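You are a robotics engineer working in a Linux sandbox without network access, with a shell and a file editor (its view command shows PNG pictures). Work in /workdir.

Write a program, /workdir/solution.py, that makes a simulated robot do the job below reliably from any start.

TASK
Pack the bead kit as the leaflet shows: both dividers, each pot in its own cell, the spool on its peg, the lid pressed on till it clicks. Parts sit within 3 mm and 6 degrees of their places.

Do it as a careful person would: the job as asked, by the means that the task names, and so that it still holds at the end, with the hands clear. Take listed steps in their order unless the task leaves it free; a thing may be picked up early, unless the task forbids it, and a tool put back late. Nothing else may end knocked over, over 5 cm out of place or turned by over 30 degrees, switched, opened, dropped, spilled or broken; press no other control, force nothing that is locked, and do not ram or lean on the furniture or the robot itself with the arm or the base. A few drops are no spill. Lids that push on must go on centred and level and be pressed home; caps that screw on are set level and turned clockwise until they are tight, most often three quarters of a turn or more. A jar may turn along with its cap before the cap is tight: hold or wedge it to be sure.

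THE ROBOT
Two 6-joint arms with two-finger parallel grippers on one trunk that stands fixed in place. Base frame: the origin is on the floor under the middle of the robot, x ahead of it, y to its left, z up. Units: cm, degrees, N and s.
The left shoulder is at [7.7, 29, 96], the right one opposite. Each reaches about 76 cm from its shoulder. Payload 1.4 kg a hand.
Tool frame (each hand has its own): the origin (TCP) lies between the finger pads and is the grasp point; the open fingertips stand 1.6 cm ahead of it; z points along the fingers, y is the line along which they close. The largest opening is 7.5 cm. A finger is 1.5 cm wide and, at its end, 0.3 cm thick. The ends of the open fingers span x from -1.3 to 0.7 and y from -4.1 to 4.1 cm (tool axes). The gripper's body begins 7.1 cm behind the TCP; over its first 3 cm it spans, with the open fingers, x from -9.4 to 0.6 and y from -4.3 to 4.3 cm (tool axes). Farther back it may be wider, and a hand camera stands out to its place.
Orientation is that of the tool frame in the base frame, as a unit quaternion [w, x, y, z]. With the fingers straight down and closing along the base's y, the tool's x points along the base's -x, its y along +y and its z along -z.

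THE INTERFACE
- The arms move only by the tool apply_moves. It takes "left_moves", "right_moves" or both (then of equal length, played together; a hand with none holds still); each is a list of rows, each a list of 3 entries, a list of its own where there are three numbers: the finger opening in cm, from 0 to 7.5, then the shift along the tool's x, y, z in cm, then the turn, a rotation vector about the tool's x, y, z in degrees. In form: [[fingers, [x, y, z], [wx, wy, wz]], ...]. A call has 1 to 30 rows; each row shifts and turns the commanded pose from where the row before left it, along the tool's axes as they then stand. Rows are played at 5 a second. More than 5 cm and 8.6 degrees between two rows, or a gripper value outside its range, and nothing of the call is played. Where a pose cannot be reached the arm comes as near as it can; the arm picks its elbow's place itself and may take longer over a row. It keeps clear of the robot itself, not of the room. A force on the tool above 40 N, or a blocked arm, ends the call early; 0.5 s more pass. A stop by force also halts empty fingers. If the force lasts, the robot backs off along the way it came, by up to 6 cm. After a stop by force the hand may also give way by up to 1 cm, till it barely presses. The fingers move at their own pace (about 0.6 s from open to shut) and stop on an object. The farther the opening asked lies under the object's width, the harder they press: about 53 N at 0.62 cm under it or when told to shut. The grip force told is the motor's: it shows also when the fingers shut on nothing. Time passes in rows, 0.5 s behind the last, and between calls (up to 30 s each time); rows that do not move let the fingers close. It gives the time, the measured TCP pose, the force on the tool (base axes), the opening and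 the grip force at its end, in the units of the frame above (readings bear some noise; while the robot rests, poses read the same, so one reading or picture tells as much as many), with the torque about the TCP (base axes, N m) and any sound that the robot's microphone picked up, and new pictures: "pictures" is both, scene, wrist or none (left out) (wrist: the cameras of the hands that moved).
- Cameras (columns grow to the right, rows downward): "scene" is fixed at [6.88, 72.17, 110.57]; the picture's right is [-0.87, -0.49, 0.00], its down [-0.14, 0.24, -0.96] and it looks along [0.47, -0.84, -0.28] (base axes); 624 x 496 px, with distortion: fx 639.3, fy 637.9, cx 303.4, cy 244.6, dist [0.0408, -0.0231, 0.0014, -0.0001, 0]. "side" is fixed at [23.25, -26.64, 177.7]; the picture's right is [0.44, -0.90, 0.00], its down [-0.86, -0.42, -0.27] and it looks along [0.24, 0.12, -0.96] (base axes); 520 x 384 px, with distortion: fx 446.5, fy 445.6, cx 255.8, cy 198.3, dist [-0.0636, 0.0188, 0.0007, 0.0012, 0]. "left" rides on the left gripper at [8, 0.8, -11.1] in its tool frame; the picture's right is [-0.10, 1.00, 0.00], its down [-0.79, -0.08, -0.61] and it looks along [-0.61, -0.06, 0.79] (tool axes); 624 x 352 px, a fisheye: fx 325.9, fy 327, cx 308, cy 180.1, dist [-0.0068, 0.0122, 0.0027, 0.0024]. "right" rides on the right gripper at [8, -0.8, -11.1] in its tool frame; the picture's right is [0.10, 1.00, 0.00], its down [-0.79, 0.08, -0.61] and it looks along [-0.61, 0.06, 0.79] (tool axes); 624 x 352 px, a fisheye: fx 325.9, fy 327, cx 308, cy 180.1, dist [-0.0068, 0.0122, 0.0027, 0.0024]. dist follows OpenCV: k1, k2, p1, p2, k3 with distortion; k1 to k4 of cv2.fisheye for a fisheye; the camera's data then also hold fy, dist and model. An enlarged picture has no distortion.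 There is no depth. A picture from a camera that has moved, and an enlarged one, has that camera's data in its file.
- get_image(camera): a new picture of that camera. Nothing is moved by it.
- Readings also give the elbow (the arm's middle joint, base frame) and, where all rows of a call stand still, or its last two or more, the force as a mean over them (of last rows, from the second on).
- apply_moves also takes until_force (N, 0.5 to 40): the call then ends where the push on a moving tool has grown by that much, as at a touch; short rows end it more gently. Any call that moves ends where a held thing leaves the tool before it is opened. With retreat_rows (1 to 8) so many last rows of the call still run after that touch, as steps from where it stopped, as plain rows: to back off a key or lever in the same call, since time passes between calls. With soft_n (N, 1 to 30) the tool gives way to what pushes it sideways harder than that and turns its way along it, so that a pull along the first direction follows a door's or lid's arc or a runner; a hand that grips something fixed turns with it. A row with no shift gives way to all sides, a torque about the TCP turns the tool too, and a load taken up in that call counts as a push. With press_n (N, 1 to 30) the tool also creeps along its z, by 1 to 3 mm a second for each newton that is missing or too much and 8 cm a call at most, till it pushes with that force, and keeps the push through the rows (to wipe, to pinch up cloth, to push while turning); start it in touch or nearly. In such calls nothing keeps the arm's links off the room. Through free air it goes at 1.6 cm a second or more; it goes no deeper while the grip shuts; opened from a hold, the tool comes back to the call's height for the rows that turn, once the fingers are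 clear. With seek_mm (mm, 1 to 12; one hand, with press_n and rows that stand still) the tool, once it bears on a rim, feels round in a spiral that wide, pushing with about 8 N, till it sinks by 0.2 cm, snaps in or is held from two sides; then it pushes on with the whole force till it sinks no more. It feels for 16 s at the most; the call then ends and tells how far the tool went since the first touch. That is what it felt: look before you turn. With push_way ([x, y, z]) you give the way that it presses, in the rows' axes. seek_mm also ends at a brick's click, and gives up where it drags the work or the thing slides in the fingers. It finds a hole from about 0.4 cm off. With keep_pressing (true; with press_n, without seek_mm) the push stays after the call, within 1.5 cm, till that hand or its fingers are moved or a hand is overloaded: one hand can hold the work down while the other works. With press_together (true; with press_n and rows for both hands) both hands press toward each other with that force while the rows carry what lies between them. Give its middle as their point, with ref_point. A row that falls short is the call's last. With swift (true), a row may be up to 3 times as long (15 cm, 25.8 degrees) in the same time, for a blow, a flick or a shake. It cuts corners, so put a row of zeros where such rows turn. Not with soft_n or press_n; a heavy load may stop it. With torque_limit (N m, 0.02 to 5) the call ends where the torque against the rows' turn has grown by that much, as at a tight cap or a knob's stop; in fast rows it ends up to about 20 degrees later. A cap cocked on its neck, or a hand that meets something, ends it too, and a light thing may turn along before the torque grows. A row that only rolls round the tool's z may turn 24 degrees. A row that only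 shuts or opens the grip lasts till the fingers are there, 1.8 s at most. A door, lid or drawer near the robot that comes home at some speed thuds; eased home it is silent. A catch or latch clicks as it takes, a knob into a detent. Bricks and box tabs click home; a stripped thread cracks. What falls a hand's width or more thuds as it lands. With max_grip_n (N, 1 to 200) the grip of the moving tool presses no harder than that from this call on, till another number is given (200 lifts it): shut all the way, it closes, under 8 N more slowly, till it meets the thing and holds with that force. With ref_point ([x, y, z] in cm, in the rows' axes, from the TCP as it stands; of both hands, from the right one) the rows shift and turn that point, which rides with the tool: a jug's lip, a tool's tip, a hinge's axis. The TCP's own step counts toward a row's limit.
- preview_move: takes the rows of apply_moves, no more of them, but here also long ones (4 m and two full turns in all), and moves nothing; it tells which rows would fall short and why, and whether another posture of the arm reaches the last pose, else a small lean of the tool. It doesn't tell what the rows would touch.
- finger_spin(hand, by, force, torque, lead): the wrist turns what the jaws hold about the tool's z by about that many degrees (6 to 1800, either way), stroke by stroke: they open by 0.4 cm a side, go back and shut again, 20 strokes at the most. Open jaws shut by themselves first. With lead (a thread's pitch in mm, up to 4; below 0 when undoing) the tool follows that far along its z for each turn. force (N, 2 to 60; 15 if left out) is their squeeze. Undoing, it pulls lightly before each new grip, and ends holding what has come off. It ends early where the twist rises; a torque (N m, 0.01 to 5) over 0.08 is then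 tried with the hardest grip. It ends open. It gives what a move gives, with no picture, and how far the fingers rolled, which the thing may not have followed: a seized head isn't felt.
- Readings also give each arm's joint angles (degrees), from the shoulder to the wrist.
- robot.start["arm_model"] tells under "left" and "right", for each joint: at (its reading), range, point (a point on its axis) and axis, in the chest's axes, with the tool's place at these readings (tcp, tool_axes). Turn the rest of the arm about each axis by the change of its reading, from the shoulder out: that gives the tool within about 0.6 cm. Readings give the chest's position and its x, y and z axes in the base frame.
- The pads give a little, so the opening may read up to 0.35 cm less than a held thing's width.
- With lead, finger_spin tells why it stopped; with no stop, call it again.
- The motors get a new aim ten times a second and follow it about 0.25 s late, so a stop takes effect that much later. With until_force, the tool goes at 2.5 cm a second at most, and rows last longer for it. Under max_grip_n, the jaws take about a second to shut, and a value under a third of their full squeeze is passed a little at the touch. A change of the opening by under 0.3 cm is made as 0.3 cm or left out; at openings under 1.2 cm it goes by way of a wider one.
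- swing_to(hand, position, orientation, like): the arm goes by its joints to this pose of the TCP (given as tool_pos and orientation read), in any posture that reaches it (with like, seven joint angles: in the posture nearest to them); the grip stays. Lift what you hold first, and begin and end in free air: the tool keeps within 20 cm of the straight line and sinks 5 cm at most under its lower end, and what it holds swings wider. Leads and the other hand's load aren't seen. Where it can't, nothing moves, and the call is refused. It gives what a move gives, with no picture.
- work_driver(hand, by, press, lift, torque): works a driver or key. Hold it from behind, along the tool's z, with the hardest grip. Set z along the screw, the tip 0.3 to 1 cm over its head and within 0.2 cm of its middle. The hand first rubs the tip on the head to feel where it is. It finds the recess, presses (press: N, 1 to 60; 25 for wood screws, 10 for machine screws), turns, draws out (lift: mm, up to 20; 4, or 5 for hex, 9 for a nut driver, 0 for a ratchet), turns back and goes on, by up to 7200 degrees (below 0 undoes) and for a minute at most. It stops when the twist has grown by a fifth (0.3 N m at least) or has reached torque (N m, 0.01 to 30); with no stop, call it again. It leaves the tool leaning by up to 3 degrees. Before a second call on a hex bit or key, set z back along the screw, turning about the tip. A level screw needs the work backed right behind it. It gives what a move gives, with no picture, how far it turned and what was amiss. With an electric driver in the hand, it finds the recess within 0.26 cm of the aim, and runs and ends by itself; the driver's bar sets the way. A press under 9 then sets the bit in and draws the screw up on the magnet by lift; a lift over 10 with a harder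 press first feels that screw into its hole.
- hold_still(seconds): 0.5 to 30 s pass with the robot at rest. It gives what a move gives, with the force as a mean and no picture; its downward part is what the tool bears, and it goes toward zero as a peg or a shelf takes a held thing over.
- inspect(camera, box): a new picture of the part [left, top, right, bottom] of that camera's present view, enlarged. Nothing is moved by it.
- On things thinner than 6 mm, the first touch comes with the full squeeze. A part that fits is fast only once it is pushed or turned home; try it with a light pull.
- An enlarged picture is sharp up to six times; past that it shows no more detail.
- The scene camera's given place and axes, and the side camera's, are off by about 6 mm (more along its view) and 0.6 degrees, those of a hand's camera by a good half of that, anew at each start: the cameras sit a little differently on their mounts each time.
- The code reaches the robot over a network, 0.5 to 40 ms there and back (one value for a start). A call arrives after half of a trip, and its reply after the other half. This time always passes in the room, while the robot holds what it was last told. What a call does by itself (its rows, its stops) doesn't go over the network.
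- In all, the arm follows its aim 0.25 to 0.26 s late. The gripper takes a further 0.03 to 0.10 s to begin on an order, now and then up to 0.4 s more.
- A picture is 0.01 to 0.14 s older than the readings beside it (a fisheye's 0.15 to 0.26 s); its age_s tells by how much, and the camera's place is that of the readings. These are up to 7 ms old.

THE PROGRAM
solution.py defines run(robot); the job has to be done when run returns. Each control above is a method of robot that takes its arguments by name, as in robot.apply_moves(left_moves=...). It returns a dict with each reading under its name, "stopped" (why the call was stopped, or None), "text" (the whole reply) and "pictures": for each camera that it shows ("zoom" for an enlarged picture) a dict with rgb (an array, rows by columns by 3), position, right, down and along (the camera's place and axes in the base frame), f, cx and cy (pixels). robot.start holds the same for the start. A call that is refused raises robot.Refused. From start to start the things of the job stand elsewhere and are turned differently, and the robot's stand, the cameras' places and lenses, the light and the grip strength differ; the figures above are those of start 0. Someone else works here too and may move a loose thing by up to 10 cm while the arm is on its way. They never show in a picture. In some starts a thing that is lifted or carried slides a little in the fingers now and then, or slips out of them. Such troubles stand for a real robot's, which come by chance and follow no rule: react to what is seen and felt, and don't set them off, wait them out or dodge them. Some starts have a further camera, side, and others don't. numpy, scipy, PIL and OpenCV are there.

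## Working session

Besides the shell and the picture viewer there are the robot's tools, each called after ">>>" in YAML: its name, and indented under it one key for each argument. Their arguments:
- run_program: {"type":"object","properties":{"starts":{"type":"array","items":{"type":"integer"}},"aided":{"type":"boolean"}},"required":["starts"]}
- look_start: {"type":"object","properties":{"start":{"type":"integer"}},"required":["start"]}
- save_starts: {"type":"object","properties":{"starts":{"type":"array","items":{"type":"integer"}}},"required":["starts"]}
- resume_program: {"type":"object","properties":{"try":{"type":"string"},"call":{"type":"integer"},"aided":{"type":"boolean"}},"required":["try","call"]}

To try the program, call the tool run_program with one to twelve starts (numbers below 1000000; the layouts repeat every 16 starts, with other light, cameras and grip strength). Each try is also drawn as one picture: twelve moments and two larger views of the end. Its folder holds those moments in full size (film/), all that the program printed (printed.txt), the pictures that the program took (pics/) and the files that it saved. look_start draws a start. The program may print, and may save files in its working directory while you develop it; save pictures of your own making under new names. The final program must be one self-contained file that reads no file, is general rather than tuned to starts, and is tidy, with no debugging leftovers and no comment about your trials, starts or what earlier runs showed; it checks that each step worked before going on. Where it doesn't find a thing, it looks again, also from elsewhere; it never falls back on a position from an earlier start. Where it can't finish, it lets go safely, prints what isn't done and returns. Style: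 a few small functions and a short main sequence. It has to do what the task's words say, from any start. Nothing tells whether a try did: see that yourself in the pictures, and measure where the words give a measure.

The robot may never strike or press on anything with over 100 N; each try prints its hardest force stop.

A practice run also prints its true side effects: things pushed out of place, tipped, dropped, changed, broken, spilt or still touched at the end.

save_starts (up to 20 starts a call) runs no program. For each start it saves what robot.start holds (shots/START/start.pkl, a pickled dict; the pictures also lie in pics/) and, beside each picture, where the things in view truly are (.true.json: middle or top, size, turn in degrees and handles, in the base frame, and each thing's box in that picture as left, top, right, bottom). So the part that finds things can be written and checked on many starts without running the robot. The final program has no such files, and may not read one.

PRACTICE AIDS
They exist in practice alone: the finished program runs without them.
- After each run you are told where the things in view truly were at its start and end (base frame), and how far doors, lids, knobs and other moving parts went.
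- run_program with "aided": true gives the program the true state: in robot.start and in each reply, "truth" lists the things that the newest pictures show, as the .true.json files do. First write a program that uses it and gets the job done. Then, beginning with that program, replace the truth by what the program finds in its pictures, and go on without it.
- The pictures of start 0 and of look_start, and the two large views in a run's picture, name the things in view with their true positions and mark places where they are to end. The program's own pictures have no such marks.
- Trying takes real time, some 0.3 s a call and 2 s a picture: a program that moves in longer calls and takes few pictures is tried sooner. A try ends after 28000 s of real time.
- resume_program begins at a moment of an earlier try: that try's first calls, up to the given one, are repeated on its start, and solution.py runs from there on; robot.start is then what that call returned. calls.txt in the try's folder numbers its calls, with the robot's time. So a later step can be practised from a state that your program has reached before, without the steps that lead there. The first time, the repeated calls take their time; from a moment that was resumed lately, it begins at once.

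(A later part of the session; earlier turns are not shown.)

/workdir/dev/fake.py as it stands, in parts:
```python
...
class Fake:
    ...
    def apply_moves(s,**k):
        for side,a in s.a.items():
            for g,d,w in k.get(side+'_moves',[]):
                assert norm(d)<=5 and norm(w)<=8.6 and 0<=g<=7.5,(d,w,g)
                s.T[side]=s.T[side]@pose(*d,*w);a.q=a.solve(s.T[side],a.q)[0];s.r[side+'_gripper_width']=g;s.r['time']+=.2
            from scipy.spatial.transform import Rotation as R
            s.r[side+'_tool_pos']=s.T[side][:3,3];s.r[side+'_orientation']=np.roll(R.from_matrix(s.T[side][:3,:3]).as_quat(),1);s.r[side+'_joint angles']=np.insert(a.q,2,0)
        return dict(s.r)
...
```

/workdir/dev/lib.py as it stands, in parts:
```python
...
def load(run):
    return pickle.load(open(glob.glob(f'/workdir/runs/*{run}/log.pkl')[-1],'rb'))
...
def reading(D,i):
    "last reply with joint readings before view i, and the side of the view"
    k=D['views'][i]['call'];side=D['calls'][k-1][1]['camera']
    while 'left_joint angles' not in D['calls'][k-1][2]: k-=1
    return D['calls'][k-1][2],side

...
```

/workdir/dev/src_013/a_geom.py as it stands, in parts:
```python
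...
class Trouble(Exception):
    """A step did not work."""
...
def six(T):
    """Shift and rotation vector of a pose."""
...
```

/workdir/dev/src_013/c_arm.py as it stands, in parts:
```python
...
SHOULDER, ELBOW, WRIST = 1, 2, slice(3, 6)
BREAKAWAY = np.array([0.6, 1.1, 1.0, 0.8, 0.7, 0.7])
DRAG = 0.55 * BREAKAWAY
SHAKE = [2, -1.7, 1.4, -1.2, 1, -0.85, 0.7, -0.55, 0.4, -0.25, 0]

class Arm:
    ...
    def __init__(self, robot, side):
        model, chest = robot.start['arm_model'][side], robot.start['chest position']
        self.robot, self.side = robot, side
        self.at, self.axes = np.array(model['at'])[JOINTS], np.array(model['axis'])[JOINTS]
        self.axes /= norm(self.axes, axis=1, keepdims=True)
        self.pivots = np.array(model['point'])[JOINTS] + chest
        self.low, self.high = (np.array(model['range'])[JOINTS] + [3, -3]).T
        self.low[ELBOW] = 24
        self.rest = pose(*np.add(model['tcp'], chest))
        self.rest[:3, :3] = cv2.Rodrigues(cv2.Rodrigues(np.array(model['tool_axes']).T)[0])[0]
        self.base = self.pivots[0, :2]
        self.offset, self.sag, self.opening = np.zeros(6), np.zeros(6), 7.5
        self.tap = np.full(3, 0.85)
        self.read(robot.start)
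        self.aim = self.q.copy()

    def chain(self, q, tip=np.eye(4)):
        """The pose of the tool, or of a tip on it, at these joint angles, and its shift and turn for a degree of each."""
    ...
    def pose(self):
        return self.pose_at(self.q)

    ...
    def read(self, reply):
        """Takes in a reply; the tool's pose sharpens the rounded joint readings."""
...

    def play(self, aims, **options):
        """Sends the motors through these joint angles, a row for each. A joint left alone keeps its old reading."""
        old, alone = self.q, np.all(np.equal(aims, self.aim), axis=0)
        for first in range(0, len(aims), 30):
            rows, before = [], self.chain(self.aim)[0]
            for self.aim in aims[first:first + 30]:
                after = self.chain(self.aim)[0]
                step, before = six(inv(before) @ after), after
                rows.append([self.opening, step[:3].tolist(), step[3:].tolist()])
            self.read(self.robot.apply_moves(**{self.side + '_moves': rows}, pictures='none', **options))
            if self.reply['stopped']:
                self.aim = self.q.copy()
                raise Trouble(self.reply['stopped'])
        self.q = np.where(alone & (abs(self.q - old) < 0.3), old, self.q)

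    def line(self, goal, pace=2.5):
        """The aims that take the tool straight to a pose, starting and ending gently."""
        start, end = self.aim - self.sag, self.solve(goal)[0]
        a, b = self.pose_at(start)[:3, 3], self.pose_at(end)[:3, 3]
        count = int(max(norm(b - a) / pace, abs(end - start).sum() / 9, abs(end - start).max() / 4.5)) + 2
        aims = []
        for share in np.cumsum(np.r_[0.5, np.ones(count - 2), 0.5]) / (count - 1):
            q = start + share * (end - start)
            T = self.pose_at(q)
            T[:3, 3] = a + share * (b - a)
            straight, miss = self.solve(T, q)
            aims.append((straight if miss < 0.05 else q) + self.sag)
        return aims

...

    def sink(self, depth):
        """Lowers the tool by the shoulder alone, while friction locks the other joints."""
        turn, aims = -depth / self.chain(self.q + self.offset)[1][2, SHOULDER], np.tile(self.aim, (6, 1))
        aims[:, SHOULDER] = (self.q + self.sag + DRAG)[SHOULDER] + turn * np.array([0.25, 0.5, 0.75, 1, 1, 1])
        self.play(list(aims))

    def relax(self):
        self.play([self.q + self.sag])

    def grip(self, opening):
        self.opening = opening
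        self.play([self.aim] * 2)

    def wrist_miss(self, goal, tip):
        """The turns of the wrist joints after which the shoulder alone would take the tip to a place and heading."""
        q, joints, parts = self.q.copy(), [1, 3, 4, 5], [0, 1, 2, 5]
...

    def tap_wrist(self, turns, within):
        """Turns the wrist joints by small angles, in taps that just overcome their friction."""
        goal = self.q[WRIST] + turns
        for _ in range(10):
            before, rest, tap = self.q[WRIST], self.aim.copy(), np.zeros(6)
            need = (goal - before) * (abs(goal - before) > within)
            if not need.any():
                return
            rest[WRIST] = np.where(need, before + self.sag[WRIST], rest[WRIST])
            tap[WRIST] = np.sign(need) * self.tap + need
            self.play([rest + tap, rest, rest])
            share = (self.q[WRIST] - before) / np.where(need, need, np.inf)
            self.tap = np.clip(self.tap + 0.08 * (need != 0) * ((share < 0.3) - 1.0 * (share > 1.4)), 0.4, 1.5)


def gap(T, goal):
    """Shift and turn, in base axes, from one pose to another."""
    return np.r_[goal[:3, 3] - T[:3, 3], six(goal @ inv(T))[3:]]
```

```bash
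cd /workdir; python3 - <<'EOF'
import re
p='src/c_arm.py'; s=open(p).read()
s=s.replace("DRAG = 0.55 * BREAKAWAY\n","DRAG = np.array([0.3, 0.95, 0.5, 0.55, 0.6, 0.45])\nSTIFFNESS = np.array([140, 140, 140, 35, 17.5, 17.5])  # N cm for a degree\n")
s=s.replace("        self.tap = np.full(3, 0.85)\n","")
a=s.index("    def play("); b=s.index("    def line(")
s=s[:a]+'''    def step(self, q):
        return six(inv(self.chain(self.aim)[0]) @ self.chain(q)[0]).reshape(2, 3)

    def play(self, aims):
        """Sends the motors through these joint angles, a row for each. A joint left alone keeps its old reading."""
        old, alone, rows = self.q, np.all(np.equal(aims, self.aim), axis=0), []
        for aim in aims:
            for q in np.linspace(self.aim, aim, int(max(norm(self.step(aim), axis=1) / [4.5, 8])) + 2)[1:]:
                rows.append([self.opening, *self.step(q).tolist()])
                self.aim = q
        for first in range(0, len(rows), 30):
            self.read(self.robot.apply_moves(**{self.side + '_moves': rows[first:first + 30]}, pictures='none'))
            if self.reply['stopped']:
                self.aim = self.q.copy()
                raise Trouble(self.reply['stopped'])
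        self.q = np.where(alone & (abs(self.q - old) < 0.3), old, self.q)

'''+s[b:]
a=s.index("    def sink("); b=s.index("    def relax(")
s=s[:a]+'''    def sink(self, depth):
        """Lowers the tool by the shoulder alone, while friction locks the other joints. Gives how far it sank."""
        before, slope = self.chain(self.q + self.offset)
        turn, aims = max(0.55, -depth / slope[2, SHOULDER]), np.tile(self.aim, (6, 1))
        aims[:, SHOULDER] = (self.q + self.sag + DRAG)[SHOULDER] + turn * np.array([0.25, 0.5, 0.75, 1, 1, 1])
        self.play(list(aims))
        return before[2, 3] - self.pose[2, 3]

    def push(self, force):
        """Bears straight down with this force, by leading each joint as far as it gives under the load."""
        lead = -force * np.degrees(self.chain(self.q + self.offset)[1][2]) / STIFFNESS
        goal = self.q + self.sag + lead
        self.play([*np.linspace(self.aim, goal, 6)[1:], goal, goal])

'''+s[b:]
a=s.index("    def tap_wrist("); b=s.index("def gap(")
s=s[:a]+'''    def tap_wrist(self, turns, within):
        """Turns the wrist joints by small angles, in taps that just overcome their friction."""
        goal, strength = self.q[WRIST] + turns, np.full(3, 0.75)
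        for _ in range(12):
            before, rest, tap = self.q[WRIST], self.aim.copy(), np.zeros(6)
            need = (goal - before) * (abs(goal - before) > within)
            if not need.any():
                return
            rest[WRIST] = np.where(need, goal + self.sag[WRIST], rest[WRIST])
            tap[WRIST] = np.sign(need) * strength + 0.8 * need
            self.play([rest + tap, rest, rest])
            share = (self.q[WRIST] - before) / np.where(need, need, np.inf)
            strength += (need != 0) * (0.2 * (share < 0.3) - 0.15 * (share > 1.5))


'''+s[b:]
open(p,'w').write(s)
EOF
grep -n "STIFFNESS" src/c_arm.py; cat dev/u6.py dev/fake.py
```

```text
9:STIFFNESS = np.array([140, 140, 140, 35, 17.5, 17.5])  # N cm for a degree
145:        lead = -force * np.degrees(self.chain(self.q + self.offset)[1][2]) / STIFFNESS
import lib
from lib import *
class R: pass
lib.note=lambda *a:0
def desc(w):
    if w is None: return 'NONE'
    h,a,b,hold,wd=w;qa=h.solve(a@inv(hold))[0];qb=h.solve(b@inv(hold))[0]
    return '%s p%d e%d/%d r%d/%d'%(h.side[0],round(np.degrees(np.arccos(-hold[2,2]))),qa[2],qb[2],qa[5],qb[5])
def fshift(B,t,targets):
    w=plan(B,t,targets,range(0,61,10));o.append('[%s %s ->%s]'%(t.name[:3],desc(w),six(w[2])[[0,1,5]].round().astype(int).tolist() if w else ''));t.pose=w[2]
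lib.shift=fshift
lib.pick_up=lambda B,t,w:(o.append(t.name[:3]+' '+desc(w)),True)[1]
for s in map(int,sys.argv[1:]):
    r=R();r.start=pickle.load(open('/workdir/shots/%d/start.pkl'%s,'rb'));B=Bench(r);L=layout(s);t0=time.time()
    for t in (B.case,*B.loose): t.pose=L[t.name]
    B.rack.pose=pose(*np.mean([d.pose[:2,3] for d in B.dividers],0),74,rz=90);B.front=B.dividers[0].pose[0,3]-12;o=[]
    for h in B.hands:
        for v in ((0, 28, 5), (55, 22, -5), (-55, 21, 20)): viewpoint(h,B.case.pose[:3,3],*v)
    try:
      for t in (*B.dividers,*B.pots,B.spool,B.lid):
        if t in B.dividers: turn_case(B,t)
        fetch(B,t);B.loose.remove(t);B.packed.append(t)
    except Exception as e: o.append('ERR '+repr(e))
    print(s,'%.0fs'%(time.time()-t0),' | '.join(o),flush=True)
# crude offline robot: exact kinematics, start pictures; only catches syntax errors
from lib import *
class Fake:
    class Refused(Exception): pass
    def __init__(s,n):
        s.start=pickle.load(open(f'/workdir/shots/{n}/start.pkl','rb'));s.a={k:Arm(s,k) for k in('left','right')};s.T={k:a.pose for k,a in s.a.items()};s.r=dict(s.start)
    def apply_moves(s,**k):
        for side,a in s.a.items():
            for g,d,w in k.get(side+'_moves',[]):
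                assert norm(d)<=5 and norm(w)<=8.6 and 0<=g<=7.5,(d,w,g)
                s.T[side]=s.T[side]@pose(*d,*w);a.q=a.solve(s.T[side],a.q)[0];s.r[side+'_gripper_width']=g;s.r['time']+=.2
            from scipy.spatial.transform import Rotation as R
            s.r[side+'_tool_pos']=s.T[side][:3,3];s.r[side+'_orientation']=np.roll(R.from_matrix(s.T[side][:3,:3]).as_quat(),1);s.r[side+'_joint angles']=np.insert(a.q,2,0)
        return dict(s.r)
    def get_image(s,camera): return s.start
    def inspect(s,camera,box): return {'pictures':{'zoom':s.start['pictures'][camera]}}
if __name__=='__main__': run(Fake(3))
```

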